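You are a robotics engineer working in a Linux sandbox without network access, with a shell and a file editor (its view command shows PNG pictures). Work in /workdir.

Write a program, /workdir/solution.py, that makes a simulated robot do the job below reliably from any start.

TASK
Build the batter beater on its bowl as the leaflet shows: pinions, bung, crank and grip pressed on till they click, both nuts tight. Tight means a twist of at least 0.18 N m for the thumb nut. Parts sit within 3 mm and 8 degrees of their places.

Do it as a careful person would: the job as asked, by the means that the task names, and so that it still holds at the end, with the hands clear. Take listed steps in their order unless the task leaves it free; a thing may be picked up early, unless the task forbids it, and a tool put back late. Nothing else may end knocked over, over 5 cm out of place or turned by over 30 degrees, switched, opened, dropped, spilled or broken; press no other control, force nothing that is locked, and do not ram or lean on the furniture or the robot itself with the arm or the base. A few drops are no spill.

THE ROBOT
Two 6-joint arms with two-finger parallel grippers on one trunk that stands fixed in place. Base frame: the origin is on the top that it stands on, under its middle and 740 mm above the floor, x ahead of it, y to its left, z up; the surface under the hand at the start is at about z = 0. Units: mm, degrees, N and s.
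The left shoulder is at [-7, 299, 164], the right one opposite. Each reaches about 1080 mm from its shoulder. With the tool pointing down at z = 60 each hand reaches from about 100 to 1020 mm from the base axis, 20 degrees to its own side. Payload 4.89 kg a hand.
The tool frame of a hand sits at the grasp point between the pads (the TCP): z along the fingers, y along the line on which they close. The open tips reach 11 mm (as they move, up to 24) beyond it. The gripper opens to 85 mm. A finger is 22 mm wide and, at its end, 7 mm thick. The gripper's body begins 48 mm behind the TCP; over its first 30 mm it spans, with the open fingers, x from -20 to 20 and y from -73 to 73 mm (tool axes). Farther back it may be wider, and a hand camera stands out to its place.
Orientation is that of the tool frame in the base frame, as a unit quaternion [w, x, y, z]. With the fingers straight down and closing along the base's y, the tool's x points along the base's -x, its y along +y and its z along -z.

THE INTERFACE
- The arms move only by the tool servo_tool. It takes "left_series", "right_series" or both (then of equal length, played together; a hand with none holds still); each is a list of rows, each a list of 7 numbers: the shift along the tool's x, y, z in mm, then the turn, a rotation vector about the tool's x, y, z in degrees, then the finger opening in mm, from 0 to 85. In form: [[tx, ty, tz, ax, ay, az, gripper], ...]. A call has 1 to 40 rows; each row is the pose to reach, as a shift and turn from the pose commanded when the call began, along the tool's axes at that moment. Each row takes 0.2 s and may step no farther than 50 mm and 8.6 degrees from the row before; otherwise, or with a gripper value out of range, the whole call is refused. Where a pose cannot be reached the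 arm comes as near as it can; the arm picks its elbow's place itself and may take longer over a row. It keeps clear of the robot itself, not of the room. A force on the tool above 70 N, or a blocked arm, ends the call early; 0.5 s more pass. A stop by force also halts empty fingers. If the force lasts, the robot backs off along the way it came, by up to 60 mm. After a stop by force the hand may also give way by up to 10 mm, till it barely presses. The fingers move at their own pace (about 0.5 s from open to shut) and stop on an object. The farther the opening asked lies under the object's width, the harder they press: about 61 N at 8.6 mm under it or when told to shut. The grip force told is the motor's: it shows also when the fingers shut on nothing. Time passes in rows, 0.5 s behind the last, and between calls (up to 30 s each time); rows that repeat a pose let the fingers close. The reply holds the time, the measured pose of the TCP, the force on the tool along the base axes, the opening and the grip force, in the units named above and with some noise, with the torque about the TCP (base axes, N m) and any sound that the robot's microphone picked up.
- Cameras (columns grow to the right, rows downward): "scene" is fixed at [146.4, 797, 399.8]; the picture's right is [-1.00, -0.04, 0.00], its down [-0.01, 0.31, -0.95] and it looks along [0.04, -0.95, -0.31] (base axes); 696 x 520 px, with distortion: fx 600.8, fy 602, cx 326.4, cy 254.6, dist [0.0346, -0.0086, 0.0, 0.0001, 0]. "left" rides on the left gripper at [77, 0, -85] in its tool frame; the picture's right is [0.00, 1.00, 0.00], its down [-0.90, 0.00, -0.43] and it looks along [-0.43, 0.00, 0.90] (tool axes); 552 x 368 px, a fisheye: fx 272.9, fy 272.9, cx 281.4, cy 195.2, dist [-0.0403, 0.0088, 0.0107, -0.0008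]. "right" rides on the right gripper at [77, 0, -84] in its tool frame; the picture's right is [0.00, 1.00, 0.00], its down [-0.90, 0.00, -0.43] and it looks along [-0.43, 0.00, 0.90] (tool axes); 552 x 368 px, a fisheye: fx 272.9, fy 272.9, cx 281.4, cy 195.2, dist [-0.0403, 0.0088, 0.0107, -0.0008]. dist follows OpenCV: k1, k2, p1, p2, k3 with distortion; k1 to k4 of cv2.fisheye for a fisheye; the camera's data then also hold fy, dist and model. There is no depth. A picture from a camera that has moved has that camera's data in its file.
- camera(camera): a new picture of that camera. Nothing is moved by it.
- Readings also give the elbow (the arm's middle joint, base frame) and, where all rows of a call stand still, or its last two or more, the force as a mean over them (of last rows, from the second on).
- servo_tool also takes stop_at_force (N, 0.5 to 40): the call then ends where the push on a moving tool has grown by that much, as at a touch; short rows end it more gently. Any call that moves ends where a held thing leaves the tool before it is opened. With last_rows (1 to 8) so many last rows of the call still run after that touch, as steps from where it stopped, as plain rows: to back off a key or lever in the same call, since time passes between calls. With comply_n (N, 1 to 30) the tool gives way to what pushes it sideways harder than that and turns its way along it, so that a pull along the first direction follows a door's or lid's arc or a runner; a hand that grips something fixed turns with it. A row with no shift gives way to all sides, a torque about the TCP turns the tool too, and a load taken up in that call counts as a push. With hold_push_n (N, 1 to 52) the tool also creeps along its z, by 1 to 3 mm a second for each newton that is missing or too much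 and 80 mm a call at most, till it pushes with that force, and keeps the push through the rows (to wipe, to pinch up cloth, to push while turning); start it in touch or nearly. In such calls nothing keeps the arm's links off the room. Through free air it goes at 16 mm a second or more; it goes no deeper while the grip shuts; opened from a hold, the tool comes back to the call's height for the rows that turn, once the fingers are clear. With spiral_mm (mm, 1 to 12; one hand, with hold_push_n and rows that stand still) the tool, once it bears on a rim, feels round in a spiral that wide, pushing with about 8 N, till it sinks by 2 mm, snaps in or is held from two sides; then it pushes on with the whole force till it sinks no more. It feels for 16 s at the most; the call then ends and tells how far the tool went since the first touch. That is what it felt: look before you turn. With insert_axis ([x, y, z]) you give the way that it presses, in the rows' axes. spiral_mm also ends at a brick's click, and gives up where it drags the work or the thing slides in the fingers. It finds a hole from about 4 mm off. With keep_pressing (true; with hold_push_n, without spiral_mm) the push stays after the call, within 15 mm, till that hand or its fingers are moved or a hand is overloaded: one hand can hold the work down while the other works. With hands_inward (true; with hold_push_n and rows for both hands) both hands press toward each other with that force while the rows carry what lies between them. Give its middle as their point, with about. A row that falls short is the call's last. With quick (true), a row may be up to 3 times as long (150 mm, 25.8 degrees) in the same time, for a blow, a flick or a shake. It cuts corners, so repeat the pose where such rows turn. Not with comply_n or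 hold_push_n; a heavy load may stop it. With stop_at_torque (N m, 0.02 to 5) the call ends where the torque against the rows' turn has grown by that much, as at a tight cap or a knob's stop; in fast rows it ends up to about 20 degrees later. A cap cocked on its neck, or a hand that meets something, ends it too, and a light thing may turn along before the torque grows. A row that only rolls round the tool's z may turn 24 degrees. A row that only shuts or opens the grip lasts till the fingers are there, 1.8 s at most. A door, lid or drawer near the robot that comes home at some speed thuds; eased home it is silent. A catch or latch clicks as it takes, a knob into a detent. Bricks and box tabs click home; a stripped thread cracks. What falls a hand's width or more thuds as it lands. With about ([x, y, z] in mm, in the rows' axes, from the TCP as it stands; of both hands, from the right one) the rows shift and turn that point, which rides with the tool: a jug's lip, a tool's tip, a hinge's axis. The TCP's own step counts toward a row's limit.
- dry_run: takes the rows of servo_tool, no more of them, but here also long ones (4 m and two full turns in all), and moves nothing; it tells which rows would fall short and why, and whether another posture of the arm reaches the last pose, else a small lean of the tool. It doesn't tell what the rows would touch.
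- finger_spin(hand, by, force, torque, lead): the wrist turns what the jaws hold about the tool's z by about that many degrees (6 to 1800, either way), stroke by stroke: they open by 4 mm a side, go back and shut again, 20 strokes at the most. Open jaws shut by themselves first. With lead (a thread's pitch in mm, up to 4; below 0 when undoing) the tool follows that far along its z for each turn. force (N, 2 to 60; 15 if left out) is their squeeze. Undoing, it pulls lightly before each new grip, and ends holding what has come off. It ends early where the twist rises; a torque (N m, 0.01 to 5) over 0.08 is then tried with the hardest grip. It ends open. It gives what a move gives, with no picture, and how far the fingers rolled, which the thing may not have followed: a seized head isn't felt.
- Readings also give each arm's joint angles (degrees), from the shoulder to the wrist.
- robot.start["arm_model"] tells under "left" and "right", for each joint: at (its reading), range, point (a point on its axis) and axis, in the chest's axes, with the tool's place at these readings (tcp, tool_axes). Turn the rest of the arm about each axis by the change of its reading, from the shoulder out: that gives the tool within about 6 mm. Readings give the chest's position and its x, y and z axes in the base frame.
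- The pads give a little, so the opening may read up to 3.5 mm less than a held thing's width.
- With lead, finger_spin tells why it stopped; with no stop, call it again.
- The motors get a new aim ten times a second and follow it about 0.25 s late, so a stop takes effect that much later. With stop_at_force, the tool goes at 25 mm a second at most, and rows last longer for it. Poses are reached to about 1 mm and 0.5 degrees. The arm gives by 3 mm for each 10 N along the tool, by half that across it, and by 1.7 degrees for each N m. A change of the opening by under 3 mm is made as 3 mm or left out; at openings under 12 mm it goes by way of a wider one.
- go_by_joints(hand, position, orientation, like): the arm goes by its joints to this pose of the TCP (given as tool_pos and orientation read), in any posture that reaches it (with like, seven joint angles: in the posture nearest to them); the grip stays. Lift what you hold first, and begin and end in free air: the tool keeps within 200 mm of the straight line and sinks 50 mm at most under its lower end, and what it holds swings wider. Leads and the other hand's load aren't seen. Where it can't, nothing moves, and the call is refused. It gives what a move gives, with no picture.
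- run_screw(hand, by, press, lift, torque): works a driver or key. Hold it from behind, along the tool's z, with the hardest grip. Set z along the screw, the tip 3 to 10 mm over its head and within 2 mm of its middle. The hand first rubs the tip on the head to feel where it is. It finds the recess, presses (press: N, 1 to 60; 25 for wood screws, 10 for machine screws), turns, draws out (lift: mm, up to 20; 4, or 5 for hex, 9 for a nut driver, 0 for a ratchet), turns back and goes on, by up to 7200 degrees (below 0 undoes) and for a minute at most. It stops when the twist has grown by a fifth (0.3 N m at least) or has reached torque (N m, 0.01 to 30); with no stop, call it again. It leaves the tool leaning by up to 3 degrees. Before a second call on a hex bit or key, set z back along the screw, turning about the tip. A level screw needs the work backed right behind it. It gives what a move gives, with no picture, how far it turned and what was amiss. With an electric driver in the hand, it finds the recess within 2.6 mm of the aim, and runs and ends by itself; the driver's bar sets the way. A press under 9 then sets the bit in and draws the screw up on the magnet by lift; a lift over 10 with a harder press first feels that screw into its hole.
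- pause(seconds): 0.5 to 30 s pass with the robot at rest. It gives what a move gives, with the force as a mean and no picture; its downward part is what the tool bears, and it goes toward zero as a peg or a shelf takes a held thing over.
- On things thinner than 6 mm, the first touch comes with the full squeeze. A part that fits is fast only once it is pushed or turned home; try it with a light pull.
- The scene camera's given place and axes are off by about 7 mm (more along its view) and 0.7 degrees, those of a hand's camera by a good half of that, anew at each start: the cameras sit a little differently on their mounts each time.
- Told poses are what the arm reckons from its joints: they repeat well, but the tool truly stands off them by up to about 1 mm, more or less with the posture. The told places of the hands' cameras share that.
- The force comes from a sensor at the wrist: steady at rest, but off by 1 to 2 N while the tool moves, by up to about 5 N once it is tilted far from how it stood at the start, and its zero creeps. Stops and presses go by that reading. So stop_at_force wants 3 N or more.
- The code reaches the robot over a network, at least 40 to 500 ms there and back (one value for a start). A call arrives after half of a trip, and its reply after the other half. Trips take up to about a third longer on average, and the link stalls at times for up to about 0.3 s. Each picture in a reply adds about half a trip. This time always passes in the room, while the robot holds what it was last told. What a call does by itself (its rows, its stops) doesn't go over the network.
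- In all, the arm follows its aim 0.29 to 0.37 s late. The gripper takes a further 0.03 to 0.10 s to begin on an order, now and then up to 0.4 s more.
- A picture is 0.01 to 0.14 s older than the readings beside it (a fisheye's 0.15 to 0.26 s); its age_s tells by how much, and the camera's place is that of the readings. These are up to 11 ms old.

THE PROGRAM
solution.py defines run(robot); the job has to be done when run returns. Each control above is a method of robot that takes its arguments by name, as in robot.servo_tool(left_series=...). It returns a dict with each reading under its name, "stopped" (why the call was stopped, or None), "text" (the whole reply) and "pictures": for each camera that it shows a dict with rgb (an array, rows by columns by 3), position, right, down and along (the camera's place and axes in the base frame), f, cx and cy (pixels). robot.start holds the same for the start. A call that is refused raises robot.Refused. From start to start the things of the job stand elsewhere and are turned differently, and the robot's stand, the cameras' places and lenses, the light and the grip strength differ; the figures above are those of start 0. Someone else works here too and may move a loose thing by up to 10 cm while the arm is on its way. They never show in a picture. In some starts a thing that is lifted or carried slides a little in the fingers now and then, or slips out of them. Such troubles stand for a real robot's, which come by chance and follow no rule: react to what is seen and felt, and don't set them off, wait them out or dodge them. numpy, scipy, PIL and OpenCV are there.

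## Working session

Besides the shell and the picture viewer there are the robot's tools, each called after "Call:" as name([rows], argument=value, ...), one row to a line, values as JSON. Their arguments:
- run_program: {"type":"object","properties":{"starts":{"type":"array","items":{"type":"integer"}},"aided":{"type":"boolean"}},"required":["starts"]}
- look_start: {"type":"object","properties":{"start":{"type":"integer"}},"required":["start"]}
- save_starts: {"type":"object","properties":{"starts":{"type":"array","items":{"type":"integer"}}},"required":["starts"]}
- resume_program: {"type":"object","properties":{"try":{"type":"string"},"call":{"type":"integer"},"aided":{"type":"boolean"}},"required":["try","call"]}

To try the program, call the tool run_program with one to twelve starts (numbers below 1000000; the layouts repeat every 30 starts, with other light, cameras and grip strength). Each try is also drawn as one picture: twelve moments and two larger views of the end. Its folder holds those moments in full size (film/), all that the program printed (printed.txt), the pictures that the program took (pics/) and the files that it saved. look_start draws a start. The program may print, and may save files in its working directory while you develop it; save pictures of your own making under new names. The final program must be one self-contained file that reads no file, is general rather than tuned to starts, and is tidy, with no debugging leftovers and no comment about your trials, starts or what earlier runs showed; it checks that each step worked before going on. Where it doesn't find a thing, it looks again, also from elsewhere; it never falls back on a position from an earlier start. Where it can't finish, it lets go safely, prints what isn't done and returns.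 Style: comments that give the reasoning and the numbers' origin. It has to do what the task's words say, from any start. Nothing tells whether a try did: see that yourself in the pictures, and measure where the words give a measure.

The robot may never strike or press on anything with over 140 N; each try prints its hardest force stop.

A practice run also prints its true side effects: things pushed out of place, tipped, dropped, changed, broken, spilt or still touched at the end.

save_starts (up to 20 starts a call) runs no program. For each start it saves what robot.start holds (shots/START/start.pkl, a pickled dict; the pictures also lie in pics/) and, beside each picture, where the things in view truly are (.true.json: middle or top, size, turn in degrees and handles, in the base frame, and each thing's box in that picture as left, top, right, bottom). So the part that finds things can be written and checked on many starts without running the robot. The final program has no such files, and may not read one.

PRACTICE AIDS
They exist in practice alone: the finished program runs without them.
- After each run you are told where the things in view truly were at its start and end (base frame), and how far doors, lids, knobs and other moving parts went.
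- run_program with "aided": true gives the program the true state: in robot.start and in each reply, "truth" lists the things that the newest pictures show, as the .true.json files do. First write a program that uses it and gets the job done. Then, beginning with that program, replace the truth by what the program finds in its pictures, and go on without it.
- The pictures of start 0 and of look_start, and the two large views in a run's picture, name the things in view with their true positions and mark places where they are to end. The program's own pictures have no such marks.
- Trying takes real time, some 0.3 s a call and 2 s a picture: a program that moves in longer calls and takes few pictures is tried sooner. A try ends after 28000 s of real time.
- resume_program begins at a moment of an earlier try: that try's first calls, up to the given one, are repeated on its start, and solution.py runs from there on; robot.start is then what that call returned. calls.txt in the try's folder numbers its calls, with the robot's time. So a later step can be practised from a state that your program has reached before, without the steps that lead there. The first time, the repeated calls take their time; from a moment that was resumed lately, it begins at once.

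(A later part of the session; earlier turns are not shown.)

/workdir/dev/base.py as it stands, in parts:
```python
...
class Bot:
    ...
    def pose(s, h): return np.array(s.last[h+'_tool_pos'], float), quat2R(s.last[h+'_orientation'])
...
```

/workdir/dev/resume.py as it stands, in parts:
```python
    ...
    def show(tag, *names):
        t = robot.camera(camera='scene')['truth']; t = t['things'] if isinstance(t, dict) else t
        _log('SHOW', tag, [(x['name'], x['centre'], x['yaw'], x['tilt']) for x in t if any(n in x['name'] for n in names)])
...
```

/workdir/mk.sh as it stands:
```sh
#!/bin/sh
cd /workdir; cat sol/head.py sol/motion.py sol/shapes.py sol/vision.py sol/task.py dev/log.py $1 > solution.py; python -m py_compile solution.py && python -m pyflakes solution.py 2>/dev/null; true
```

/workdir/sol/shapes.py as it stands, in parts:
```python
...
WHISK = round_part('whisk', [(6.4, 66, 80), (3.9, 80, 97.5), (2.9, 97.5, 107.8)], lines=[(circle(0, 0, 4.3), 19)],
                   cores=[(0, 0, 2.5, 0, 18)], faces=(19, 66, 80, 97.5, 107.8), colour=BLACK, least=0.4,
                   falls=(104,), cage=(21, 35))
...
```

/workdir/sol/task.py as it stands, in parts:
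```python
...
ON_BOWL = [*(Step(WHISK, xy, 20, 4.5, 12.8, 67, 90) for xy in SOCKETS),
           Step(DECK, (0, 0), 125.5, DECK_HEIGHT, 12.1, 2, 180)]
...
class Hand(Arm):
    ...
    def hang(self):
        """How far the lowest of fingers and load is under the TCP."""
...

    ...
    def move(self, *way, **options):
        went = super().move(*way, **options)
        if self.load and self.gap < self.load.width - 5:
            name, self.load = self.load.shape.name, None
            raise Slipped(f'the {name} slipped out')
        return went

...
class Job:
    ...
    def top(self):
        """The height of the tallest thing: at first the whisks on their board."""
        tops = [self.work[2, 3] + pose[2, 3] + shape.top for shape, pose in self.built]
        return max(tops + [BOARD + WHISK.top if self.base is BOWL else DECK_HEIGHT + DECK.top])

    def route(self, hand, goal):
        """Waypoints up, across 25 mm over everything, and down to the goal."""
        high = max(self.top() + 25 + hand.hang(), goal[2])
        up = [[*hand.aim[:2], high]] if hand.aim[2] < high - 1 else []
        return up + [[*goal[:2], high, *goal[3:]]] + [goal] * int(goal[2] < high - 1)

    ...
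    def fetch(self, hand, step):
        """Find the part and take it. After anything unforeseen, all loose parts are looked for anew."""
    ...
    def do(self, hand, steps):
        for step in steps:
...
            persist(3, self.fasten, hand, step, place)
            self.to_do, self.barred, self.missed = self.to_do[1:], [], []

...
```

```bash
cd /workdir && sed -n 1,380p sol/task.py
```

```text
# ---------------------------------------------------------------- the leaflet

@dataclass
class Step:
    """Putting one part on. Places and heights are in the frame of the work: the bowl's, from step 4 the deck's."""
    shape: Shape
    place: tuple
    entry: float  # height of the part's origin at which it begins to go on
    seat: float  # and at which it sits
    width: float  # of the part where the jaws take it
    tips: float  # height of the fingertips over its origin
    yaw: float = -90.0  # of the hand, chosen so that the fingers pass what is on the deck by then
    click: tuple = None  # to press it home: finger opening, shift away from the deck's middle, height of its top face


DECK_HEIGHT = 93.5  # the 88 mm bowl and the deck's plate
NUT_PITCH, NUT_TRAVEL = 1.0, 6.0  # M6 studs; the nut goes 6 mm from the thread's start to the bridge
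TIGHT = 0.18  # N m, as the task says
STROKE_START, STROKE_END = -55, -222  # the yaws between which the left wrist turns freely over the deck

ON_BOWL = [*(Step(WHISK, xy, 20, 4.5, 12.8, 67, 90) for xy in SOCKETS),
           Step(DECK, (0, 0), 125.5, DECK_HEIGHT, 12.1, 2, 180)]
ON_DECK = [*(Step(BUSH, xy, 19, -5.5, 19, 7.5) for xy in SOCKETS),
           Step(BUNG, FILLER, 0, -7, 23.5, 9, click=(0, 0, 17)),
           Step(WASHER, (0, 0), 21, 0, 21, 1.5, -125),
           Step(GEAR, (0, 0), 21, 8.7, 12.1, 20),
           *(Step(PINION, xy, 19, 8.5, 28, 2, click=(12, 3, 10.2)) for xy in SOCKETS),
           *(Step(POST, xy, 44.5, 0, 15.3, 10, -180) for xy in STUDS),
           Step(BRIDGE, (0, 0), 64.7, 27, 26, 1.5, -180),
           *(Step(NUT, xy, 44.5, 41.5, 25.2, 4) for xy in STUDS),
           Step(CRANK, (0, 0), 64.7, 52.5, 19.2, 2, click=(12, 0, 14)),
           Step(GRIP, CRANK_PIN, 76.3, 61, 23.6, 14, click=(0, 0, 33.3))]


# ---------------------------------------------------------------- the hands

SETTLE = 2  # rows of rest before a picture: the arm lags by 0.37 s and the picture by 0.26 s at most


class Setback(Exception):
    """This attempt at a step failed; another may work."""


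class Slipped(Setback):
    """The part has left the jaws."""


def persist(attempts, action, *arguments):
    for left in reversed(range(attempts)):
        try:
            return action(*arguments)
        except Setback as setback:
            if not left:
                raise Trouble(setback) from None
            print(f'Trying again: {setback}.')


def raised(pose, by):
    return rigid(z=by) @ pose


def upright(pose, z):
    return rigid(*pose[:2, 3], z, yaw_of(pose))


def clearance(tool, gap, things, load=()):
    """Least level distance, up to 3 mm, from the things to a hand that comes straight down to this pose with the
    points of its load. It counts for less the deeper the hand gets into where the leaflet may be."""
    tip = tip_reach(gap)
    corners = [(11, gap / 2, tip), (11, gap / 2 + 9, tip), (11, gap / 2 + 16, tip - 20), (11, gap / 2 + 32, tip - 40),
               (20, 45, -48), (20, 73, -48), (38, 45, -80), (38, 38, -120), (38, 38, -160)]  # finger, linkage, body, wrist
    camera = [(x, y, -65) for x in (50, 75, 100) for y in (-20, 0, 20)]
    points = apply(tool, [*((k * x, side * y, z) for x, y, z in corners for k in (-1, 0, 1) for side in (-1, 1)), *camera, *load])
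    least = 3 - max(0, (points[:, 0] - 300 - 0.7 * points[:, 2]).max()) / 30  # its foot is at x = 300 or beyond; it leans back
    least = min(least, apply(tool, camera)[:, 2].min() - BOARD - 5)
    for shape, pose in things:
        local = apply(np.linalg.inv(pose), points)[:, None]
        gaps = np.linalg.norm(local[..., :2] - shape.solids[:, :2], axis=2) - shape.solids[:, 2]
        least = min(least, np.where(local[..., 2] < shape.solids[:, 4] + 2, gaps, np.inf).min())
    return least


def rescue_grips(step, tilt):
    """Ways to hold a stray part: the tool frame in its frame, its width between the jaws, and its tilt when let go.

    The first ones tip a fallen part a quarter turn about the line on which the jaws close, with the fingertips'
    corners 1.5 mm over the ground before and after. Let go 15 degrees short, it falls into its new stance by itself;
    only a whisk needs its stand. The other grips just serve to move it. Tall parts are taken by the shaft."""
    shape, side, after, tall = step.shape, np.sign(tilt), 90 * (tilt == 180), step.shape.top > 40
    stance, foot = shape.stance(tilt), step.tips if tall else 1.5
    _, y, z = shape.points[shape.points[:, 2] > foot + 3].T
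    spot, width, length = np.array([0, (y.min() + y.max()) / 2, 0]), np.ptp(y), z[np.abs(y) < 11].max()
    floors = {angle: 1.5 - shape.stance(angle)[2, 3] for angle in (tilt, after)} | {0: foot}
    grips = []
    # The fingers' angle to the part's axis, and the camera's side; only a steep grip covers the crank's low end.
    for angle, camera in ([(55, 1), (50, -1)] * (shape is not CRANK) + [(75, 1)]) * bool(tilt):
        grip = tipped(-after - angle * side) @ tool_frame([0, 0, 0, 90 + 90 * side * camera, 0, 0])
        ups = np.array([tipped(each)[2, :3] for each in (tilt, after)])
        heights = [floors[tilt], floors[after]] + 11 * np.abs(ups @ grip[:3, 0])
        spot = grip[:3, 3] = np.linalg.solve([*ups, (0, 1, 0)], [*heights, spot[1]])
        grips.append((grip, width, after + 15 * side * (shape is not WHISK)))
    holds = [(apply(stance, spot)[:2], yaw, width) for yaw in (0, 180)]
    holds += [((side * length / 2, 0), yaw, length) for yaw in (90, 270) if 0 < abs(tilt) < 180 and not tall]
    for lean, (xy, yaw, width) in itertools.product((0, 15, 30), holds):
        # Leaning, the tips' lower corner is kept as high as before, and brought nearer to the part's middle.
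        tips = [*(xy - 0.25 * lean * heading(yaw)), floors[tilt] + stance[2, 3] + 0.19 * lean, yaw, -lean, 0]
        grips.append((np.linalg.inv(stance) @ tool_frame(tips), width, tilt))
    return [(grip @ rigid(z=-tip_reach(width)), width, release) for grip, width, release in grips]


class Hand(Arm):
    """An arm with its camera and with what it holds."""

    def __init__(self, robot, hand):
        super().__init__(robot, hand)
        self.side = 1 if hand == 'left' else -1
        self.yaw = -90.0 * self.side  # the middle of this wrist's range when it is over the kit
        self.mount = np.eye(4)
        self.load = None  # the Step of the part in the jaws
        self.held, self.origin = np.eye(4), None  # its pose in the tool frame, and where it was taken
        self.cleared = []  # the places on the board from which it has taken parts

    def pose_of(self, frame):
        return tool_pose(frame, self.yaw)

    def loads(self):
        return [(self.load.shape, self.frame @ self.held)] if self.load else []

    def hang(self):
        """How far the lowest of fingers and load is under the TCP."""
        return max([FINGER_TIP] + [self.pose[2] - shape.lowest(pose) for shape, pose in self.loads()])

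    def view(self):
        return View(self.robot.camera(camera=self.hand)['pictures'][self.hand], self.mount, self.frame, self.gap)

    def look(self, *way, **options):
        self.move(*way, rest=SETTLE, **options)
        return self.view()

    def move(self, *way, **options):
        went = super().move(*way, **options)
        if self.load and self.gap < self.load.width - 5:
            name, self.load = self.load.shape.name, None
            raise Slipped(f'the {name} slipped out')
        return went

    def let_go(self):
        """Take the push off, so that the arm doesn't spring forward; then open the jaws and draw them clear."""
        self.load, (x, y, z) = None, self.aim[:3]
        eased = [[x, y, self.pose[2] + 0.3]] * 3 if self.push() else []
        self.move(*eased, self.gap + 8, [x, y, max(z, self.pose[2]) + 15], step=8)

    def parking_way(self):
        """From over the bowl to behind the own shoulder, where the other arm can reach across."""
        return [[x, y * self.side, z, self.yaw, 0, 0] for x, y, z in ((170, 110, 480), (100, 120, 620), (-20, 170, 680), (-130, 240, 680))]


# ---------------------------------------------------------------- the job

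# Where a camera is held, in turn, to look for things: over the left board, the right board, and the top between them.
LEFT_BOARD, RIGHT_BOARD, MIDDLE = (130, 215), (130, -215), (190, 0)
BOWL_ROOM = 163.0  # x of the bowl from which the deck and the hand clear the camera mast, whose bracket ends at x = 73
WHOLE_BOWL = round_part('bowl', [(73, 0, DECK_HEIGHT)])


class Job:
    def __init__(self, robot):
        self.left, self.right = Hand(robot, 'left'), Hand(robot, 'right')
        self.base, self.work = BOWL, None  # what parts are put on, and its pose
        self.built = []  # (shape, pose in the frame of the work)
        self.loose = []  # (shape, pose) as last seen
        self.fell = {}  # the kinds of part that may no longer stand upright, and where to look for them
        self.barred = []  # the hand's goals on the way to which it got stuck
        self.missed = []  # (shape, pose) of finds that a closer look didn't bear out
        self.to_do = ON_BOWL + ON_DECK
        self.screwed = 0.0  # how far the present nut has been run down

    # ---- getting about

    def top(self):
        """The height of the tallest thing: at first the whisks on their board."""
        tops = [self.work[2, 3] + pose[2, 3] + shape.top for shape, pose in self.built]
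        return max(tops + [BOARD + WHISK.top if self.base is BOWL else DECK_HEIGHT + DECK.top])

    def route(self, hand, goal):
        """Waypoints up, across 25 mm over everything, and down to the goal."""
        high = max(self.top() + 25 + hand.hang(), goal[2])
        up = [[*hand.aim[:2], high]] if hand.aim[2] < high - 1 else []
        return up + [[*goal[:2], high, *goal[3:]]] + [goal] * int(goal[2] < high - 1)

    def look_at(self, hand, xy, z, yaw=None, **options):
        """A picture with the camera, which sits 77 mm beside the TCP, nearly over xy."""
        yaw = hand.yaw if yaw is None else yaw
        return hand.look(*self.route(hand, [*(np.add(xy, 50 * heading(yaw))), z, yaw, 0, 0]), **options)

    # ---- finding things

    def calibrate(self, hand, deck):
        """Find how the camera sits, from pictures of the deck. Turning the hand shows the camera's shift, shifting
        it the camera's turn. The first turn is small; each picture then tells where to look in the next."""
        views = []
        for turn, height, shift in ((1, 150, (0, 0)), (1.25, 110, (0, 0)), (1.6, 150, (60, 0)), (2, 100, (0, 0)),
                                    (2, 150, (0, -60)), (2.35, 125, (40, 20))):
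            views.append(self.look_at(hand, deck[:2, 3] + shift, deck[2, 3] + height, hand.yaw * turn, opening=60))
            for _ in range(2):
                deck = fit(DECK, deck, views, (5, 5, 0, 0, 0, 5), 12, mount_slack=(4, 4, 6, 0.6, 0.6, 0.6))
        scores = [likeness(DECK, deck, [view]) for view in views]
        if min(scores) < max(DECK.least, 0.8 * max(scores)):
            hand.mount[:] = np.eye(4)
            return None
        return deck

    def prepare_camera(self, hand, height, sights):
        # The camera may sit a centimetre nearer or farther than told, and the deck then looks higher or lower.
        heights = height + np.arange(-12, 13, 6)
        for xy in sights * 2:
            view = self.look_at(hand, xy, height + 210, opening=60)
            for _, deck in find(DECK, [view], heights, around(rigid(*xy), 160), count=1)[:1]:
                deck = self.calibrate(hand, upright(deck, height - DECK.bottom))
                if deck is not None:
                    return deck
        raise Trouble('the deck was not found')

    def sightings(self, shape, views, xy):
        """(likeness, pose) of such parts beside the work; of a kind that may have fallen also on it, in any stance."""
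        work, fell = [(self.model(), self.work)], shape in self.fell
        standing, fallen = [], []
        for search, finds, reach in [(find, standing, 190)] + [(find_fallen, fallen, 150)] * fell:
            finds += [item for item in search(shape, views, (BOARD, 0), around(rigid(*xy), reach), work) if apart(item[1], self.work) > 50]
            if fell and self.base is DECK:
                finds += search(shape, views, [DECK_HEIGHT], around(self.work, 60), work)
        # On its head a part shows all the edges that it shows on its foot, and more, so it wins a near tie. Else a
        # fallen stance counts for less: there are so many of them that one is apt to match some other part.
        standing = [(score, next((p for s, p in fallen if s > 0.92 * score and overlap(shape, pose, shape, p) > 0), pose))
                    for score, pose in standing]
        return standing + [(0.85 * score, pose) for score, pose in fallen]

    def survey(self, hand, xy):
        """Look for the parts that are still to go on, round xy and from three places."""
        views = [self.look_at(hand, np.add(xy, offset), 215, opening=60) for offset in ((55, 15), (-45, 15), (0, -40))]
        kinds = {step.shape for step in self.to_do if (step in ON_BOWL) == (self.base is BOWL)}
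        seen = [(score, shape, pose) for shape in kinds for score, pose in self.sightings(shape, views, xy)
                if sum(kind is shape and overlap(shape, pose, kind, place) > 0 for kind, place in self.missed) < 2]
        # Where two finds overlap, the likelier one stands; the grip is wood on wood and looks a little like anything.
        self.loose = []
        for _, shape, pose in sorted(seen, key=lambda item: (item[1] is GRIP, -item[0])):
            room = sum(step.shape is shape for step in self.to_do) - sum(kind is shape for kind, _ in self.loose)
            if room and all(overlap(shape, pose, *other) < 0 for other in self.loose + self.parts_on()):
                self.loose.append((shape, pose))

    def locate(self, hand, shape):
        """Where such a part was last seen; if nowhere, its board and the top are searched."""
        board = np.array(LEFT_BOARD if shape in (WHISK, DECK, BRIDGE) else RIGHT_BOARD)
        for xy in [None, self.fell.get(shape, board), board + (40, 0), MIDDLE, board * (1.8, 0.6), board * (1.6, 1.4), board * (1, -1)]:
            if xy is not None:
                self.survey(hand, xy)
            for kind, pose in self.loose:
                if kind is shape:
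                    return pose
            if xy is not None:
                self.fell.setdefault(shape, board)
        raise Trouble(f'no {shape.name} was found')

    def model(self):
        return joined(DECK, self.built) if self.base is DECK else BOWL

    def parts_on(self):
        return [(shape, self.work @ pose) for shape, pose in self.built]

    def refit_work(self, hand, view, pose):
        """Take the pose of the work from this picture, if it shows it near the given one."""
        model, others = self.model(), hand.loads()
        pose = fit(model, upright(pose, DECK_HEIGHT * (self.base is DECK)), [view], (3, 3, 0.3, 0, 0, 1), 5, others)
        pose = max((pose @ rigid(yaw=yaw) for yaw in np.arange(-15, 16, 1.5)), key=lambda p: likeness(model, p, [view], others))
        pose = fit(model, pose, [view], (1, 1, 0.5, 0.1, 0.1, 1), 2.5, others)
        if likeness(model, pose, [view], others) < model.least:
            return False
        # The bowl looks the same when turned half round; it keeps the yaw that is nearer to the last.
        yaw = 0 if self.work is None else yaw_of(self.work)
        self.work = pose @ rigid(yaw=180 * (self.base is BOWL and abs(wrap(yaw_of(pose) - yaw)) > 90))
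        return True

    def search_work(self, hand, view, xy):
        model = self.model()
        seen = find(model, [view], [DECK_HEIGHT * (self.base is DECK) + model.bottom], around(rigid(*xy), 150), hand.loads(), 2)
        return any(self.refit_work(hand, view, pose) for _, pose in seen)

    def find_work(self, hand):
        """Search for the bowl, with what is on it, from high over the middle and then from either side."""
        for offset in ((0, 0), (0, 70), (0, -70), (70, 0)):
            xy = np.add(MIDDLE, offset)
            if self.search_work(hand, self.look_at(hand, xy, self.top() + 70 + hand.hang()), xy):
                return
        raise Trouble('the bowl was not found')

    def see_work(self, hand, view, tolerance=4):
        """Bring the pose of the work up to date. False if it has moved, so that the hand isn't where it should be."""
        before = self.work
        if not (self.refit_work(hand, view, before) or self.search_work(hand, view, before[:2, 3])):
            self.find_work(hand)
            return False
        return apart(before, self.work) < tolerance and abs(wrap(yaw_of(before) - yaw_of(self.work))) < tolerance

    def whisk_lean(self, hand, view, socket):
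        """How far a whisk's tip stands from the axis of its socket, in the frame of the work."""
        pose = self.work @ rigid(*socket, DECK_HEIGHT * (self.base is BOWL))
        face = [(*(1.6 * heading(a)), WHISK_TIP.top) for a in range(0, 360, 30)]

        def merit(tip):
            # The shoulder below has much the same outline, but only the tip is plain grey within it.
            colours = view.sample(view.project(apply(tip, face))[None])
            return likeness(WHISK_TIP, tip, [view], hand.loads()) - 2 * colours.std() / (colours.mean() + 10)

        tip = max((pose @ rigid(*sunflower(i, 0.33)) for i in range(350)), key=merit)
        return (np.linalg.inv(pose) @ fit(WHISK_TIP, tip, [view], (0.5, 0.5, 0, 0, 0, 0), 1.5, hand.loads()))[:2, 3]

    def turned_part(self, hand, view, shape, span, slack):
        """The pose on the work of a built part that may have turned on its shaft by up to span degrees."""
        pose, others = self.work @ next(pose for kind, pose in self.built if kind is shape), hand.loads()
        pose = max((pose @ rigid(yaw=yaw) for yaw in np.arange(-span, span, 1.5)), key=lambda p: likeness(shape, p, [view], others))
        return np.linalg.inv(self.work) @ fit(shape, pose, [view], slack, others=others)

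    # ---- taking a part

    def grasp_frame(self, step, pose, yaw, pitch):
        """The tool frame that has the fingertips round the part, at the allowed yaw that is nearest to the given one."""
        if step.shape.period:
            yaw += wrap(yaw_of(pose) + step.yaw - yaw, step.shape.period)
        return tool_frame([*pose[:2, 3], pose[2, 3] + step.tips, yaw, pitch, 0]) @ rigid(z=-FINGER_TIP)

    def obstacles(self):
        return [*self.loose, (WHOLE_BOWL, upright(self.work, 0)), (self.model(), self.work), *self.parts_on()]

    def choose_way(self, hand, ways, opening, load=(), least=-2):
        """Of these (tool frame, ...) the one that clears the neighbours best and that the arm reaches, if any."""
        things = self.obstacles()
        for room, way in sorted(((clearance(way[0], opening, things, load), way) for way in ways), key=lambda item: -item[0]):
            goal = hand.pose_of(way[0])
            if room > least and all(np.abs(goal - other).max() > 4 for other in self.barred) and hand.reaches(*self.route(hand, goal)):
                return way
        return None

    def reach_down(self, hand, goal):
        if not hand.move(goal + [0, 0, 60, 0, 0, 0], goal, step=5, rest=SETTLE, stop_at_force=5):
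            self.barred.append(goal)
            raise Setback('the fingers met something on their way down')

    def shut_on(self, hand, step, pose, goal):
        centring = [goal] * 3 if np.linalg.norm(goal[:3] - hand.pose[:3]) > 0.8 else []
        hand.move(*centring, 0)
        if abs(hand.gap - step.width) > 3:
            gap = hand.gap
            hand.let_go()
            raise Setback(f'the jaws shut to {gap:.1f} mm on the {step.shape.name}')
        hand.load, hand.held, hand.origin = step, np.linalg.inv(hand.frame) @ pose, pose

    def take(self, hand, step, pose):
        """Take a standing part from above; the hand leans a little only where the other arm's foot is in the way.
        False if the part stands where it can't be taken so."""
        shape, angles = step.shape, [(hand.yaw * turn, pitch) for pitch in (0, 5, -5, 10, -10) for turn in (1, 1.5, 2, 0.65, 2.35)]
        way = self.choose_way(hand, [(self.grasp_frame(step, pose, *both), *both) for both in angles], step.width + 16)
        if way is None:
            return False

        def goal(over):
            return hand.pose_of(raised(self.grasp_frame(step, pose, *way[1:]), over))

        views = [hand.look(*self.route(hand, goal(70)), opening=step.width + 16)]
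        seen = find(shape, views, [pose[2, 3] + shape.bottom], around(pose, 5), count=3, least=0.6 * shape.least)  # the hand shades it
        if not seen:
            self.missed.append((shape, pose))
            raise Setback(f'the {shape.name} was no longer there')
        pose = seen[0][1]
        self.reach_down(hand, goal(0))
        # Seen from two heights, the part's height comes out as well, and so its place along the fingers' width.
        views.append(hand.view())
        pose = fit(shape, pose, views, (1, 1, 1, 0.2, 0.2, 3 * bool(shape.period)), 3.5)
        if likeness(shape, pose, views[1:]) < 0.5 * shape.least:
```

```bash
cd /workdir && sed -n 381,740p sol/task.py
```

```text
            raise Setback(f'the {shape.name} was not between the fingers')
        # Of the part's like turns, the one is kept that puts the hand at step.yaw over the work.
        extra = goal(0)[3] - step.yaw - yaw_of(pose)
        pose, middle = pose @ rigid(yaw=extra - (wrap(extra, shape.period) if shape.period else 0)), hand.held[1, 3]
        self.shut_on(hand, step, pose, goal(0))
        hand.held[1, 3] = np.clip(middle, -1, 1)  # the jaws centre it as they did the last part
        if shape not in self.fell:
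            hand.cleared.append((*pose[:2, 3], shape.lowest(pose)))
        hand.to_height(hand.aim[2] + 25, step=10)
        return True

    def free_spots(self, hand):
        """Places on the board that the hand has cleared, and those halfway from the last of them to the other parts;
        the nearest to the board's middle first, since there the hand can lean between mast and leaflet."""
        halfway = [(*(pose[:2, 3] + spot[:2]) / 2, spot[2]) for spot in hand.cleared[-1:] for _, pose in self.loose]
        spots = [spot for spot in hand.cleared + halfway if all(apart(rigid(*spot), pose) > 35 for _, pose in self.loose)]
        return sorted(spots, key=lambda spot: abs(spot[0] - RIGHT_BOARD[0]))[:6]

    def plan_rescue(self, hand, step, pose):
        """How to take a stray part and where to set it down: its pose, the grip, its width, and its new pose."""
        shape, tilt, things = step.shape, tilt_of(pose), self.obstacles()
        grips, usual = rescue_grips(step, tilt), self.grasp_frame(step, shape.stance(0), hand.yaw, 0)
        poses = [pose @ rigid(yaw=yaw) for yaw in range(0, 360, 360 if tilt % 180 else int(shape.period or 30))]
        for least, (grip, width, release) in itertools.product((2, -2), grips):
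            pick = self.choose_way(hand, [(pose @ grip, pose) for pose in poses], width + 16, least=least)
            if pick is None:
                continue
            # The next grip has to have room there too, and should find the wrist in the middle of its range.
            stance = shape.stance(release)
            following = stance @ grips[0][0] if tilt and release == tilt else usual
            spots = hand.cleared[-1:] if shape is WHISK and not release else self.free_spots(hand) + [(*pose[:2, 3], shape.lowest(pose))] * bool(tilt)
            sites = [rigid(*spot, yaw) for spot in spots for yaw in range(0, 360, 30)]
            sites = [site for site in sites if clearance(site @ following, step.width + 16, things) > least]
            sites.sort(key=lambda site: abs(hand.pose_of(site @ (following if release == tilt else stance @ grip))[3] - hand.yaw) // 45)
            load = apply(np.linalg.inv(grip), shape.points[::5])
            drop = self.choose_way(hand, [(site @ stance @ grip, site @ stance) for site in sites], width + 8, load, least)
            if drop is not None:
                return pick[1], grip, width, drop[1]
        raise Setback(f'the hand found no way to the {shape.name}')

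    def rescue(self, hand, step, pose):
        """Set a stray part down where it can be taken as usual, or at least nearer to that."""
        shape, (pose, grip, width, place) = step.shape, self.plan_rescue(hand, step, pose)
        views = [hand.look(*self.route(hand, hand.pose_of(raised(pose @ grip, 70))), opening=min(width + 16, 85))]
        pose = fit_fallen(shape, pose, views, 5)
        if least_likeness(shape, pose, views) < 0.12:
            self.missed.append((shape, pose))
            raise Setback(f'the {shape.name} was no longer there')
        self.reach_down(hand, hand.pose_of(pose @ grip))
        pose = fit_fallen(shape, pose, views + [hand.view()])
        self.shut_on(hand, replace(step, width=width), pose, hand.pose_of(pose @ grip))
        hand.to_height(self.top() + 25 + hand.hang(), step=20)
        self.fell[shape] = place[:2, 3]
        self.set_down(hand, place)

    def fetch(self, hand, step):
        """Find the part and take it. After anything unforeseen, all loose parts are looked for anew."""
        for _ in range(4):
            pose = self.locate(hand, step.shape)
            self.loose = [item for item in self.loose if item[1] is not pose]
            try:
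                if not tilt_of(pose) and self.take(hand, step, pose):
                    return
                self.rescue(hand, step, pose)
            except Setback:
                self.loose = []
                hand.to_height(hand.aim[2] + 45, step=15)
                raise
        raise Setback(f'the {step.shape.name} did not stay on its foot')

    def refit_load(self, hand, view):
        """Bring the pose of the part in the jaws up to date. It can slide and swing between the pads, but one picture
        hardly tells such moves apart, so each freer kind of move has to match it clearly better."""
        shape, start = hand.load.shape, view.tool @ hand.held
        pads = view.tool @ rigid(z=FINGER_TIP - 4)
        turn = 1.5 * bool(shape.period)

        def best(acrosses, downs, swings, slack, handicap):
            poses = [pads @ twist([across, 0, down, 0, swing, 0]) @ np.linalg.inv(pads) @ start
                     for across in acrosses for down in downs for swing in swings]
            pose = fit(shape, max(poses, key=lambda p: likeness(shape, p, [view])), [view], slack, about=pads)
            return likeness(shape, pose, [view]) - handicap, pose

        _, pose = max(best([0], [0], [0], (0, 0.3, 0.4, 0, 0, turn), 0),
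                      best([0], range(-8, 15), [0], (0, 0.3, 1, 0, 0, turn), 0.03),
                      best(range(-12, 13, 2), range(-6, 15, 2), [0], (1.5, 0.3, 1.5, 0, 0, turn), 0.15),
                      best(range(-9, 10, 3), range(0, 13, 3), range(-15, 16, 3), (1.5, 0.3, 1.5, 0.5, 2, turn), 0.2),
                      key=lambda option: option[0])
        hand.held = np.linalg.inv(view.tool) @ pose

    # ---- putting it on

    def tool_for(self, hand, place, z):
        """The hand's pose that has its part at this place and height on the work."""
        return hand.pose_of(self.work @ raised(place, z) @ np.linalg.inv(hand.held))

    def height_of_load(self, hand):
        return (np.linalg.inv(self.work) @ hand.frame @ hand.held)[2, 3]

    def target(self, hand, view, step):
        """The part's place on the work, and its place for entering: they differ where the peg has play."""
        place = entry = rigid(*step.place)
        if step.shape is BUSH:
            entry = rigid(*self.whisk_lean(hand, view, step.place)) @ place
        elif step.shape is PINION:
            # It meshes with the drive gear as that stands: 18 teeth against 10.
            gear = self.turned_part(hand, view, GEAR, 10, (0.3, 0.3, 0.3, 0, 0, 2))
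            place = entry = rigid(*self.whisk_lean(hand, view, step.place)) @ place @ rigid(yaw=-1.8 * wrap(yaw_of(gear), GEAR.period))
        elif step.shape is GRIP:
            crank = self.turned_part(hand, view, CRANK, 30, (0.3, 0.3, 0.7, 1.5, 1.5, 2))
            place = entry = rigid(*apply(crank, [*CRANK_PIN, CRANK.top])[:2])
        return place, entry

    def approach(self, hand, step):
        """Bring the part to 5 mm over its entry. Gives what target gives."""
        for _ in range(4):
            over = self.top() + 25 - step.shape.bottom - self.work[2, 3]
            view = hand.look(*self.route(hand, self.tool_for(hand, rigid(*step.place), over)))
            self.refit_load(hand, view)
            if not self.see_work(hand, view):
                continue
            place, entry = self.target(hand, view, step)
            view = hand.look(self.tool_for(hand, entry, over - 5), self.tool_for(hand, entry, step.entry + 5), step=5, stop_at_force=5)
            self.refit_load(hand, view)
            if self.see_work(hand, view):
                return place, entry
        raise Setback('the work did not stand still')

    def approach_with_deck(self, hand, step, tips):
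        """The deck hides the bowl from above, so the bowl is checked from the side, on the way there."""
        before = self.work
        aside = self.tool_for(hand, rigid(), self.top() + 40) + [0, 170, 0, 0, 0, 0]
        view = hand.look(*self.route(hand, aside))
        self.refit_load(hand, view)
        if not self.see_work(hand, view, 7):
            raise Setback('the bowl has moved')
        self.work, entry = before, rigid(*tips)
        self.refit_load(hand, hand.look(*self.route(hand, self.tool_for(hand, entry, step.entry + 15))))
        return rigid(), entry

    def line_up(self, hand, place, z):
        """Hold the part over its place. What the arm's rounding leaves is made up by leaning the tool a degree or so."""
        hand.move(self.tool_for(hand, place, z), step=5, stop_at_force=5)
        part = hand.frame @ hand.held
        miss = (self.work @ raised(place, z) - part)[:2, 3]
        if np.linalg.norm(miss) > 0.3:
            x, y = np.clip(np.degrees(miss / hand.hang()), -1.2, 1.2)
            leant = twist([0, 0, 0, y, -x, 0]) @ tool_frame(hand.aim)
            hand.move([*hand.aim[:3], *hand.pose_of(leant)[3:]])

    def lower(self, hand, place, height, end, margin):
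        """Lower the part from height till it is within margin of end. Where it lands on a rim it is lifted and set
        down a little aside, in a sunflower's pattern: rubbing it about would drag the light bowl along."""
        shape, middle, tries = hand.load.shape, np.zeros(2), 0
        while tries < 16:
            aside = sunflower(tries, 0.42)  # the fits have 0.5 mm of play
            offset = middle + aside
            turn = (-1) ** tries * math.degrees(np.linalg.norm(aside) / shape.radius) * bool(shape.period)
            self.line_up(hand, rigid(*offset) @ place @ rigid(yaw=turn), height + 2)
            hand.to_height(hand.aim[2] - (self.height_of_load(hand) - end + margin), step=2, stop_at_force=4)
            before, height, tries = height, self.height_of_load(hand), tries + 1
            if height < end + margin:
                return True
            if height < before - 4:  # past one rim and onto the next
                middle, tries = offset, 1
        return False

    def insert(self, hand, step, place, entry):
        """Where the peg leans, the part first catches its tip and then leads it upright."""
        height = step.entry + 1
        if entry is not place and self.lower(hand, entry, height, step.entry - 5, 2):
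            height = self.height_of_load(hand) - 2
        # Until it is pressed, a part that clicks stays up to 4 mm over its seat.
        if not self.lower(hand, place, height, step.seat, min(5.5 if step.click else 3, 0.6 * (step.entry - step.seat))):
            raise Setback(f'the {step.shape.name} did not go on')

    def set_down(self, hand, pose):
        """Set the held part down in this pose, on a board or the top."""
        place = np.linalg.inv(self.work) @ pose
        place, bottom = raised(place, -place[2, 3]), place[2, 3]
        hand.move(*self.route(hand, self.tool_for(hand, place, bottom + 25)))
        if hand.load.shape is WHISK:  # its foot has to find the stand
            self.refit_load(hand, hand.look())
        self.lower(hand, place, bottom + 20, bottom, 3)
        hand.let_go()
        hand.to_height(hand.aim[2] + 45, step=15)
        self.loose = []

    def check_seat(self, hand, step, place):
        """Draw back and see the part on its seat, if need be from other places. Gives its pose on the work."""
        shape, seat, (x, y, _, yaw, _, _) = step.shape, raised(place, step.seat), hand.aim
        high = max(self.top(), self.work[2, 3] + step.seat + shape.top) + 25 + FINGER_TIP
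        leans = [sunflower(i, 0.45) for i in range(70 if shape is WHISK else 1)]  # a whisk has 3.7 degrees of play
        for shift in (25, -20, 5):  # never straight over it: from there an empty socket looks much like a part
            view = hand.look([*hand.aim[:2], high], [*((x, y) + shift * heading(yaw)), high + 10, yaw, 0, 0])
            if shape is DECK:
                self.base, self.built = DECK, []
                self.see_work(hand, view)
                return np.eye(4)
            self.built.append((shape, seat))
            self.see_work(hand, view)
            others, lean = self.parts_on()[:-1], 0.5 * (shape is WHISK)
            pose = max((self.work @ seat @ twist([0, 0, 0, *angles, 0]) for angles in leans), key=lambda p: likeness(shape, p, [view], others))
            pose = fit(shape, pose, [view], (0.5, 0.5, 1.5, lean, lean, 3 * bool(shape.period)), 3.5, others)
            if likeness(shape, pose, [view], others) > 0.6 * shape.least:
                return np.linalg.inv(self.work) @ pose
            self.built.pop()
        self.fell[shape], self.loose = self.work[:2, 3], []
        raise Setback(f'the {shape.name} was not seen on its seat')

    def press(self, hand, step, place):
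        """Press the part home with the fingertips; in the jaws it would slide before it clicks."""
        opening, outward, top = step.click
        xy = place[:2, 3] * (1 + outward / max(np.linalg.norm(place[:2, 3]), 1))
        x, y, z = apply(self.work, [*xy, step.seat + top + FINGER_TIP])
        hand.move(*self.route(hand, [x, y, z + 12, yaw_of(self.work) + step.yaw, 0, 0]), opening=opening, step=25)
        if not hand.move([x, y, z + 7], [x, y, z - 3], step=2, stop_at_force=4) and hand.pose[2] < z + 6:
            for force in (20, 35, 45, 52):  # push fits take 5 to 45 N
                if 'snap' not in hand.sounds:
                    hand.move(rest=4, hold_push_n=force)
        hand.to_height(hand.pose[2] + 5, step=10)
        if 'snap' not in hand.sounds:
            raise Setback(f'the {step.shape.name} did not click')

    def nut_height(self, step):
        return self.work[2, 3] + step.seat - min(self.screwed, NUT_TRAVEL)

    def run_down(self, hand, step, place):
        """Turn the nut in strokes of the wrist till it sits down."""
        (x, y), opening, turning = (self.work @ place)[:2, 3], step.width + 8, True
        reach = step.tips + FINGER_TIP
        hand.move(*self.route(hand, [x, y, self.nut_height(step) + reach + 20, STROKE_START, 0, 0]), opening=opening)
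        if not hand.move([x, y, self.nut_height(step) + reach], step=5, stop_at_force=5):
            raise Setback('the fingers met something on their way to the thumb nut')
        while turning and self.screwed < NUT_TRAVEL + 3:
            at = [x, y, self.nut_height(step) + reach]
            hand.move([*hand.aim[:2], at[2]], opening, [*at, hand.aim[3], 0, 0], *[[*at, STROKE_START]] * 2, 0, turn=20)
            if abs(hand.gap - step.width) > 3:
                hand.let_go()
                raise Setback('the thumb nut was not between the jaws')
            # A stop by torque comes 0.25 s late, so the last turn is made slowly.
            pace = 20 if self.screwed < NUT_TRAVEL - 0.7 else 8
            turning = hand.move([*hand.aim[:3], STROKE_END], turn=pace, hold_push_n=7, stop_at_torque=0.1)
            self.screwed += NUT_PITCH * (STROKE_START - hand.pose[3]) / 360
        hand.let_go()

    def wring(self, hand, step):
        """Tighten the nut with the fingertips pressed on its top. Held in the jaws it would turn the light bowl along;
        a press of 42 N holds that fast, and the tips slip at about 0.008 N m a newton, before the thread can strip."""
        (x, y), z = hand.aim[:2], self.nut_height(step) + NUT.top + FINGER_TIP
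        hand.move([x, y, z + 8, hand.aim[3], 0, 0], [x, y, z + 8, STROKE_START], 12, turn=20)
        if hand.move([x, y, z - 4], step=2, stop_at_force=4):
            raise Setback('the thumb nut was not under the fingers')
        hand.move(rest=4, hold_push_n=42)
        twists = []
        while len(twists) < 10 and sum(value > 1.5 * TIGHT for value in twists) < 2:
            hand.move([*hand.aim[:3], hand.aim[3] - 5], turn=2.5, rest=2, hold_push_n=42)
            twists.append(hand.moment[2])
        hand.let_go()
        return sum(value > TIGHT + 0.04 for value in twists) >= 2  # one reading scatters by 0.02

    def tighten(self, hand, step, place):
        while self.screwed < NUT_TRAVEL + 3:
            self.run_down(hand, step, place)
            if self.wring(hand, step):
                self.built[-1] = NUT, raised(place, step.seat - NUT_TRAVEL)
                return
        raise Trouble('a thumb nut did not come tight')

    def make_room(self, hand):
        """Draw the bowl forward, away from the mast, with the shut fingers on the inside of its front wall."""
        for _ in range(3):
            self.see_work(hand, self.look_at(hand, self.work[:2, 3], 190))
            x, y = self.work[:2, 3]
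            if x > BOWL_ROOM - 5:
                return
            # With their tips at z = 72 the fingers meet the wall 58.4 mm from the bowl's axis.
            hand.move(*self.route(hand, [x + 45, y, 130, 90, 0, 0]), opening=0)
            if hand.to_height(72 + FINGER_TIP, step=5, stop_at_force=5):
                hand.move([BOWL_ROOM + 58.4, y], step=4, stop_at_force=10)
                hand.move([hand.aim[0] - 10, y], step=10)

    def put_on(self, hand, step):
        """Fetch the part and set it on its seat. Gives its place."""
        if hand.load:
            self.set_down(hand, hand.origin)  # taken anew, it sits in the jaws as it should
        tips = None
        if step.shape is DECK:
            view = self.look_at(hand, self.work[:2, 3] - 50 * heading(yaw_of(self.work) + step.yaw), 190, yaw_of(self.work) + step.yaw, opening=60)
            self.see_work(hand, view)
            tips = np.mean([self.whisk_lean(hand, view, xy) for xy in SOCKETS], 0)
        place = rigid(*step.place)
        try:
            self.fetch(hand, step)
            hand.sounds.clear()
            place, entry = self.approach(hand, step) if tips is None else self.approach_with_deck(hand, step, tips)
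            self.insert(hand, step, place, entry)
        except Slipped:
            self.fell[step.shape], self.loose = hand.pose[:2], []
            if apart(hand.frame, self.work @ place) > 10:
                raise
            # From just over its place it may well have dropped onto its seat.
        hand.let_go()
        self.check_seat(hand, step, place)
        return place

    def fasten(self, hand, step, place):
        try:
            if step.shape is NUT:
                self.tighten(hand, step, place)
            elif step.click and 'snap' not in hand.sounds:
                self.press(hand, step, place)
        except Setback:
            self.see_work(hand, self.look_at(hand, self.work[:2, 3], self.top() + 70))
            raise

    def do(self, hand, steps):
        for step in steps:
            place, self.screwed = persist(8, self.put_on, hand, step), 0.0
            persist(3, self.fasten, hand, step, place)
            self.to_do, self.barred, self.missed = self.to_do[1:], [], []

    def build(self):
        """The right arm does what lies on the left board and the left arm the rest, since neither can fold to reach
        in front of its own shoulder."""
        left, right = self.left, self.right
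        for hand in (left, right):
            hand.to_height(max(360, hand.aim[2]))
        left.move([330, 150, 380, -45, 0, 0], [260, 180, 400, -60], *left.parking_way())
        right.move([330, -400, 380, 20, 0, 0], [260, -180, 340, 60], [200, 0, 260, 90])
        self.prepare_camera(right, BOARD, [(90, 215), (150, 290), (150, 140)])
        self.find_work(right)
        self.make_room(right)
        self.do(right, ON_BOWL)
        right.move(*self.route(right, [170, -60, 260, 90, 0, 0]), *right.parking_way())
        left.move(*left.parking_way()[-2::-1], [200, 0, 320])
        self.work = self.prepare_camera(left, DECK_HEIGHT + DECK.bottom, [self.work[:2, 3], MIDDLE])
        self.loose = []
        self.do(left, ON_DECK)
        self.look_at(left, self.work[:2, 3], 300, opening=60)

    def give_up(self):
        """Set down what is held and draw the hands clear."""
        for hand in (self.left, self.right):
            with contextlib.suppress(Setback, hand.robot.Refused):
                if hand.load:
                    self.set_down(hand, hand.origin)
                hand.to_height(max(hand.aim[2], 260))


def run(robot):
    job = Job(robot)
    try:
        job.build()
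    except (Trouble, robot.Refused) as trouble:
        job.give_up()
        print(f'Stopped: {trouble}. Not done:', ', '.join(step.shape.name for step in job.to_do))
    else:
        print('The batter beater is built.')
```

```bash
cd /workdir && cat dev/log.py && cat dev/sum.py && ls runs | tail -20 && ./mk.sh && wc -l solution.py
```

```text
# ---- development only
import pickle as _pickle, traceback as _tb, builtins as _b
_LOG = open('log.txt', 'w', buffering=1)
def _log(*a): _b.print(*a, file=_LOG)
def print(*a): _b.print(f"[{_STATE['t']:.0f}s #{_STATE['n']} p{_STATE['pics']}]", *a); _log('PRINT', *a)
def _six(T): return np.round(np.r_[T[:3, 3], Rotation.from_matrix(T[:3, :3]).as_euler('xyz', degrees=True)], 2).tolist()
_move = Arm.move
def _logged(self, *way, **kw):
    ok = _move(self, *way, **kw)
    way = [w for w in way if not np.isscalar(w)]
    goal = np.r_[way[-1], [np.nan]*(6-len(way[-1]))] if way else np.full(6, np.nan)
    err = [round(float(e), 1) for e in self.pose-goal if e == e]
    opts = {k: round(v, 2) for k, v in kw.items() if k not in ('step', 'turn', 'rest')}
    _log(f"  {self.hand[0]} {_STATE['t']:.0f}s #{_STATE['n']}", np.round(self.pose, 1).tolist(), 'err', err, 'F', self.force.tolist(), 'Mz', self.moment[2], 'gap', self.gap, _STATE['gf'].get(self.hand), opts or '', _STATE['extra'] or '', 'STOP' if self.stopped else '')
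    return ok
Arm.move = _logged
_STATE = dict(t=0, n=0, pics=0, gf={}, extra=None, truth=None, tool={}, gap={}, job=None)
class _Spy:
    def __init__(self, robot): self._r = robot
    def __getattr__(self, name):
        f = getattr(self._r, name)
        if name not in ('servo_tool', 'camera', 'dry_run', 'pause', 'finger_spin', 'go_by_joints'): return f
        def call(**kw):
            rep = f(**kw); _STATE['n'] += 1
            if 'time_s' in rep: _STATE['t'] = rep['time_s']
            if name == 'dry_run': _log('  dry', rep['text'].split('(row')[-1][:70])
            if 'left_gripper_force' in rep and name != 'camera':
                for h in ('left', 'right'):
                    _STATE['gf'][h] = rep[h+'_gripper_force']; _STATE['tool'][h] = rep[h+'_tool_pos'], rep[h+'_orientation']; _STATE['gap'][h] = rep[h+'_finger_gap']
                skip = ('text', 'pictures', 'truth', 'chest axes', 'chest position', 'stopped', 'head pan, tilt')
                _STATE['extra'] = {k[:16 if v != '' else 200]: ('force' if isinstance(v, str) and 'changed by as much' in v else str(v)[:80]) for k, v in rep.items() if k not in skip and not k.startswith(('left_', 'right_', 'time')) and 'allow a turn' not in k}
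            if name == "camera" and kw["camera"] != "scene":
                h = kw['camera']; d = dict(rep['pictures'][h]); t = rep.get('truth')
                _STATE['truth'] = d['truth'] = (t['things'] if isinstance(t, dict) else t) or []
                d['tool'] = _STATE['tool'].get(h); d['gap'] = _STATE['gap'].get(h); d['hand'] = h; d['call'] = _STATE['n']
                j = _STATE['job']
                if j:
                    H = getattr(j, h); d['mount'] = H.mount.copy(); d['work'] = j.work; d['held'] = H.held if H.load else None; d['load'] = H.load and H.load.shape.name
                    d['built'] = [(s.name, p) for s, p in j.built]; d['base'] = j.base.name; d['todo'] = len(j.to_do); d['mounts'] = j.left.mount.copy(), j.right.mount.copy()
                d['png'] = cv2.imencode('.png', d.pop('rgb'))[1]
                _pickle.dump(d, open(f"p{_STATE['pics']:03d}.pkl", 'wb')); _log(f"  pic p{_STATE['pics']:03d} #{_STATE['n']}"); _STATE['pics'] += 1
            return rep
        return call
def _wrap(cls, name, before=None, after=None):
    f = getattr(cls, name)
    def g(self, *a, **k):
        if before: _log(before(self, *a, **k))
        r = f(self, *a, **k)
        if after: _log(after(self, r, *a, **k))
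        return r
    setattr(cls, name, g)
_like = likeness
def likeness(shape, pose, views, others=()):
    _STATE['like'] = r = _like(shape, pose, views, others); return r
_find = find
def find(*a, **k):
    r = _find(*a, **k); _STATE['found'] = [round(float(x[0]), 2) for x in r]; return r
def _tr(name): return [(t['centre'], t['yaw'], t['tilt']) for t in _STATE['truth'] or [] if name in t['name']]
_init = Job.__init__
def _ji(self, robot): _init(self, robot); _STATE['job'] = self
Job.__init__ = _ji
_wrap(Job, 'put_on', lambda s, h, st: f'==== {st.shape.name} {st.place} t={_STATE["t"]:.0f} #{_STATE["n"]}')
for _n in ('rescue', 'take', 'approach', 'press', 'run_down', 'make_room', 'find_work', 'wring', 'set_down', 'search_work'): _wrap(Job, _n, lambda *a, _n=_n, **k: f'-- {_n}')
_wrap(Job, 'insert', lambda *a: '-- insert', lambda s, r, h, st, *a: f'* inserted {st.shape.name} height {s.height_of_load(h):.1f} seat {st.seat}')
_wrap(Job, 'calibrate', None, lambda s, r, h, d: f'* calibrated {_six(h.mount)} deck {r is not None and _six(r)} {_tr("deck")}')
_wrap(Job, 'survey', None, lambda s, r, *a: '* survey ' + ' | '.join(f'{k.name} {np.round(p[:3,3],1).tolist()} {yaw_of(p):.0f} t{tilt_of(p)}' for k, p in s.loose))
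_wrap(Job, 'refit_work', None, lambda s, r, *a: f'* work {r} {s.work is not None and _six(s.work)} like {_STATE["like"]:.2f} {_tr("deck" if s.base is DECK else "bowl")}')
_wrap(Job, 'refit_load', None, lambda s, r, h, v: f'* held {_six(np.diag([1., -1, -1, 1]) @ h.held)} like {_like(h.load.shape, v.tool @ h.held, [v]):.2f}')
_wrap(Job, 'whisk_lean', None, lambda s, r, *a: f'* peg {np.round(r, 2)} {_STATE["found"]}')
_wrap(Job, 'turned_part', None, lambda s, r, *a: f'* turned {_six(r)}')
_wrap(Job, 'wring', None, lambda s, r, *a: f'* wrung {r}')
_wrap(Job, 'choose_way', None, lambda s, r, h, w, *a, **k: f'* grasp {np.round(h.pose_of(r[0])[3:5], 1)} at {np.round(r[0][:3, 3])}' if r else '  no way')
_wrap(Job, 'check_seat', None, lambda s, r, h, st, pl: f'* seat {st.shape.name} {_six(r)} like {_STATE["like"]:.2f} {_tr(st.shape.name.split()[-1])}')
_wrap(Job, 'line_up', None, lambda s, r, h, pl, z: f'  lined {np.round(pl[:2, 3], 2)} miss {np.round((np.linalg.inv(s.work) @ h.frame @ h.held)[:2, 3] - pl[:2, 3], 2)} z {z:.1f}')
_run = run
def run(robot):
    try: _run(_Spy(robot))
    except Exception: _log(_tb.format_exc()); _b.print(_tb.format_exc()[-600:])
"""short digest of runs: python sum.py 26"""
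import sys, glob, re, numpy as np
for d in sorted(glob.glob(f'/workdir/runs/{int(sys.argv[1]):03d}_start*')):
    if len(sys.argv) > 2 and d.split('start')[1] not in sys.argv[2:]: continue
    out = []; cur = None; grip = 0
    for ln in open(d + '/log.txt'):
        if ln.startswith('===='):
            cur = dict(name=ln[5:].split(' (')[0].split()[-1], pecks=0, z=[], ev=[], strokes=0, mz=0); out.append(cur)
        elif cur is None: continue
        elif ln.startswith('  lined'): cur['pecks'] += 1
        elif ln.startswith('* held'): cur['z'].append(eval(ln[7:ln.index(']') + 1]))
        elif ln.startswith('PRINT') and 'built' not in ln: cur['ev'].append('!' + ln[6:].strip().replace('Trying again: ', '')[:60])
        elif ln.startswith('Traceback'): cur['ev'].append('!CRASH')
        elif ln.startswith('* work False'): cur['ev'].append('lost')
        elif ln.startswith('* grasp') and abs(float(ln[9:].split(']')[0].strip('[] \n').split()[1])) > 1: cur['ev'].append('p')
        elif ln.startswith('  l ') or ln.startswith('  r '):
            m = re.search(r"gap \S+ (\S+)", ln); grip = max(grip, float(m[1]) if m[1] != 'None' else 0)
            if 'snap' in ln:
                m = re.search(r"hold_push_n': (\d+)", ln); cur['ev'].append('snap' + (m[1] if m else '0'))
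            elif 'heard' in ln: cur['ev'].append(re.search(r"'heard': '([^']*)", ln)[1])
            if 'stop_at_torque' in ln: cur['strokes'] += 1
            if cur['name'] == 'nut': cur['mz'] = max(cur['mz'], float(re.search(r'Mz (\S+)', ln)[1]))
            if 'out of' in ln or 'short' in ln: cur['ev'].append('SHORT')
    def f(c):
        s = f"{c['name']}:{c['pecks']}"
        if c['z']:
            z = np.array(c['z'])[:, :3]; dz = z[-1] - z[0]
            if np.abs(dz).max() > 1.8 or abs(z[-1][0]) > 2.5: s += f' slid{dz[[0, 2]].round().tolist()}x{z[-1][0]:.0f}'
        if c['strokes']: s += f" {c['strokes']}x{c['mz']}"
        return ' '.join([s] + c['ev'])
    print(d.split('/')[-1], f'grip {grip:.0f}', '|', ' | '.join(map(f, out)))
028_start38
028_start40
029_start31
029_start32
029_start35
030_start31
031_start32
031_start33
031_start35
031_start36
031_start37
031_start38
031_start40
031_start41
032_start36
033_start36
034_start36
035_start41
036_start41
037_start41
1448 solution.py
```

```bash
cd /workdir && (cat dev/knock.txt; cat <<'E'
step = ON_BOWL[0]
job.fetch(right, step)
x, y = right.aim[:2]
bx, by = job.work[:2, 3]
right.move(*job.route(right, [x + 0.3*(bx-x), y + 0.3*(by-y), job.top()+25+right.hang(), *right.aim[3:]]))
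right.load = None; right.move(40, rest=5)
job.fell[WHISK] = right.pose[:2]; job.loose = []
show('after drop', 'whisk')
try:
    job.do(right, ON_BOWL[:2])
finally:
    show('end', 'whisk')
E
) | python dev/resume.py 31 41 10
```

```text
picture was call 30
```

Call:
resume_program(try="031_start41", call=28, aided=true)

```text
start 41: the program ran to its end; ended at 424 s after 97 calls; force stops 0; side effects: none; picture: runs/038_start41/film.png
truly, at the start (base frame, mm): whisking bowl middle [139.0, -16.0, 44.0], turned -92.0 degrees; wire whisk head middle [193.0, 244.0, 64.0], turned -91.0 degrees; wire whisk head middle [191.0, 154.0, 64.0], turned -91.0 degrees; gear deck middle [52.0, 201.0, 39.0], turned -91.0 degrees; beater bush middle [5.0, -164.0, 17.0], turned -90.0 degrees; bridge post middle [121.0, -164.0, 24.0], turned -90.0 degrees; beater bush middle [5.0, -230.0, 17.0], turned -90.0 degrees; bridge post middle [121.0, -230.0, 24.0], turned -90.0 degrees; gear washer middle [121.0, -296.0, 15.0], turned -90.0 degrees; drive gear middle [188.0, -168.0, 38.0], turned -90.0 degrees; gear bridge middle [262.0, 198.0, 15.0], turned -1.0 degrees; small pinion middle [63.0, -164.0, 15.0], turned -90.0 degrees; thumb nut middle [5.0, -296.0, 17.0], turned -90.0 degrees; small pinion middle [63.0, -230.0, 15.0], turned -90.0 degrees; thumb nut middle [63.0, -296.0, 17.0], turned -90.0 degrees; beater crank middle [258.0, -204.0, 22.0], turned -90.0 degrees
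truly, at the end (base frame, mm): whisking bowl middle [167.0, -14.0, 44.0], turned -94.0 degrees; wire whisk head middle [170.0, 20.0, 59.0], turned -95.0 degrees; wire whisk head middle [111.0, 60.0, 18.0], turned -58.0 degrees; gear deck middle [52.0, 201.0, 39.0], turned -91.0 degrees; beater bush middle [5.0, -164.0, 17.0], turned -90.0 degrees; bridge post middle [121.0, -164.0, 24.0], turned -90.0 degrees; beater bush middle [5.0, -230.0, 17.0], turned -90.0 degrees; bridge post middle [121.0, -230.0, 24.0], turned -90.0 degrees; gear washer middle [121.0, -296.0, 15.0], turned -90.0 degrees; drive gear middle [188.0, -168.0, 38.0], turned -90.0 degrees; gear bridge middle [262.0, 198.0, 15.0], turned -1.0 degrees; small pinion middle [63.0, -164.0, 15.0], turned -90.0 degrees; thumb nut middle [5.0, -296.0, 17.0], turned -90.0 degrees; small pinion middle [63.0, -230.0, 15.0], turned -90.0 degrees; thumb nut middle [63.0, -296.0, 17.0], turned -90.0 degrees; beater crank middle [258.0, -204.0, 22.0], turned -90.0 degrees
[148s #42 p13] Trying again: the hand found no way to the whisk.
[186s #51 p16] Trying again: the hand found no way to the whisk.
[223s #60 p19] Trying again: the hand found no way to the whisk.
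ion.py", line 1328, in do
    place, self.screwed = persist(8, self.put_on, hand, step), 0.0
                          ~~~~~~~^^^^^^^^^^^^^^^^^^^^^^^^^^^^
  File "solution.py", line 682, in persist
    return action(*arguments)
  File "solution.py", line 1418, in g
    r = f(self, *a, **k)
  File "solution.py", line 1303, in put_on
    self.fetch(hand, step)
    ~~~~~~~~~~^^^^^^^^^^^^
  File "solution.py", line 1068, in fetch
    pose = self.locate(hand, step.shape)
  File "solution.py", line 893, in locate
    raise Trouble(f'no {shape.name} was found')
<run_path>.Trouble: no whisk was found
```

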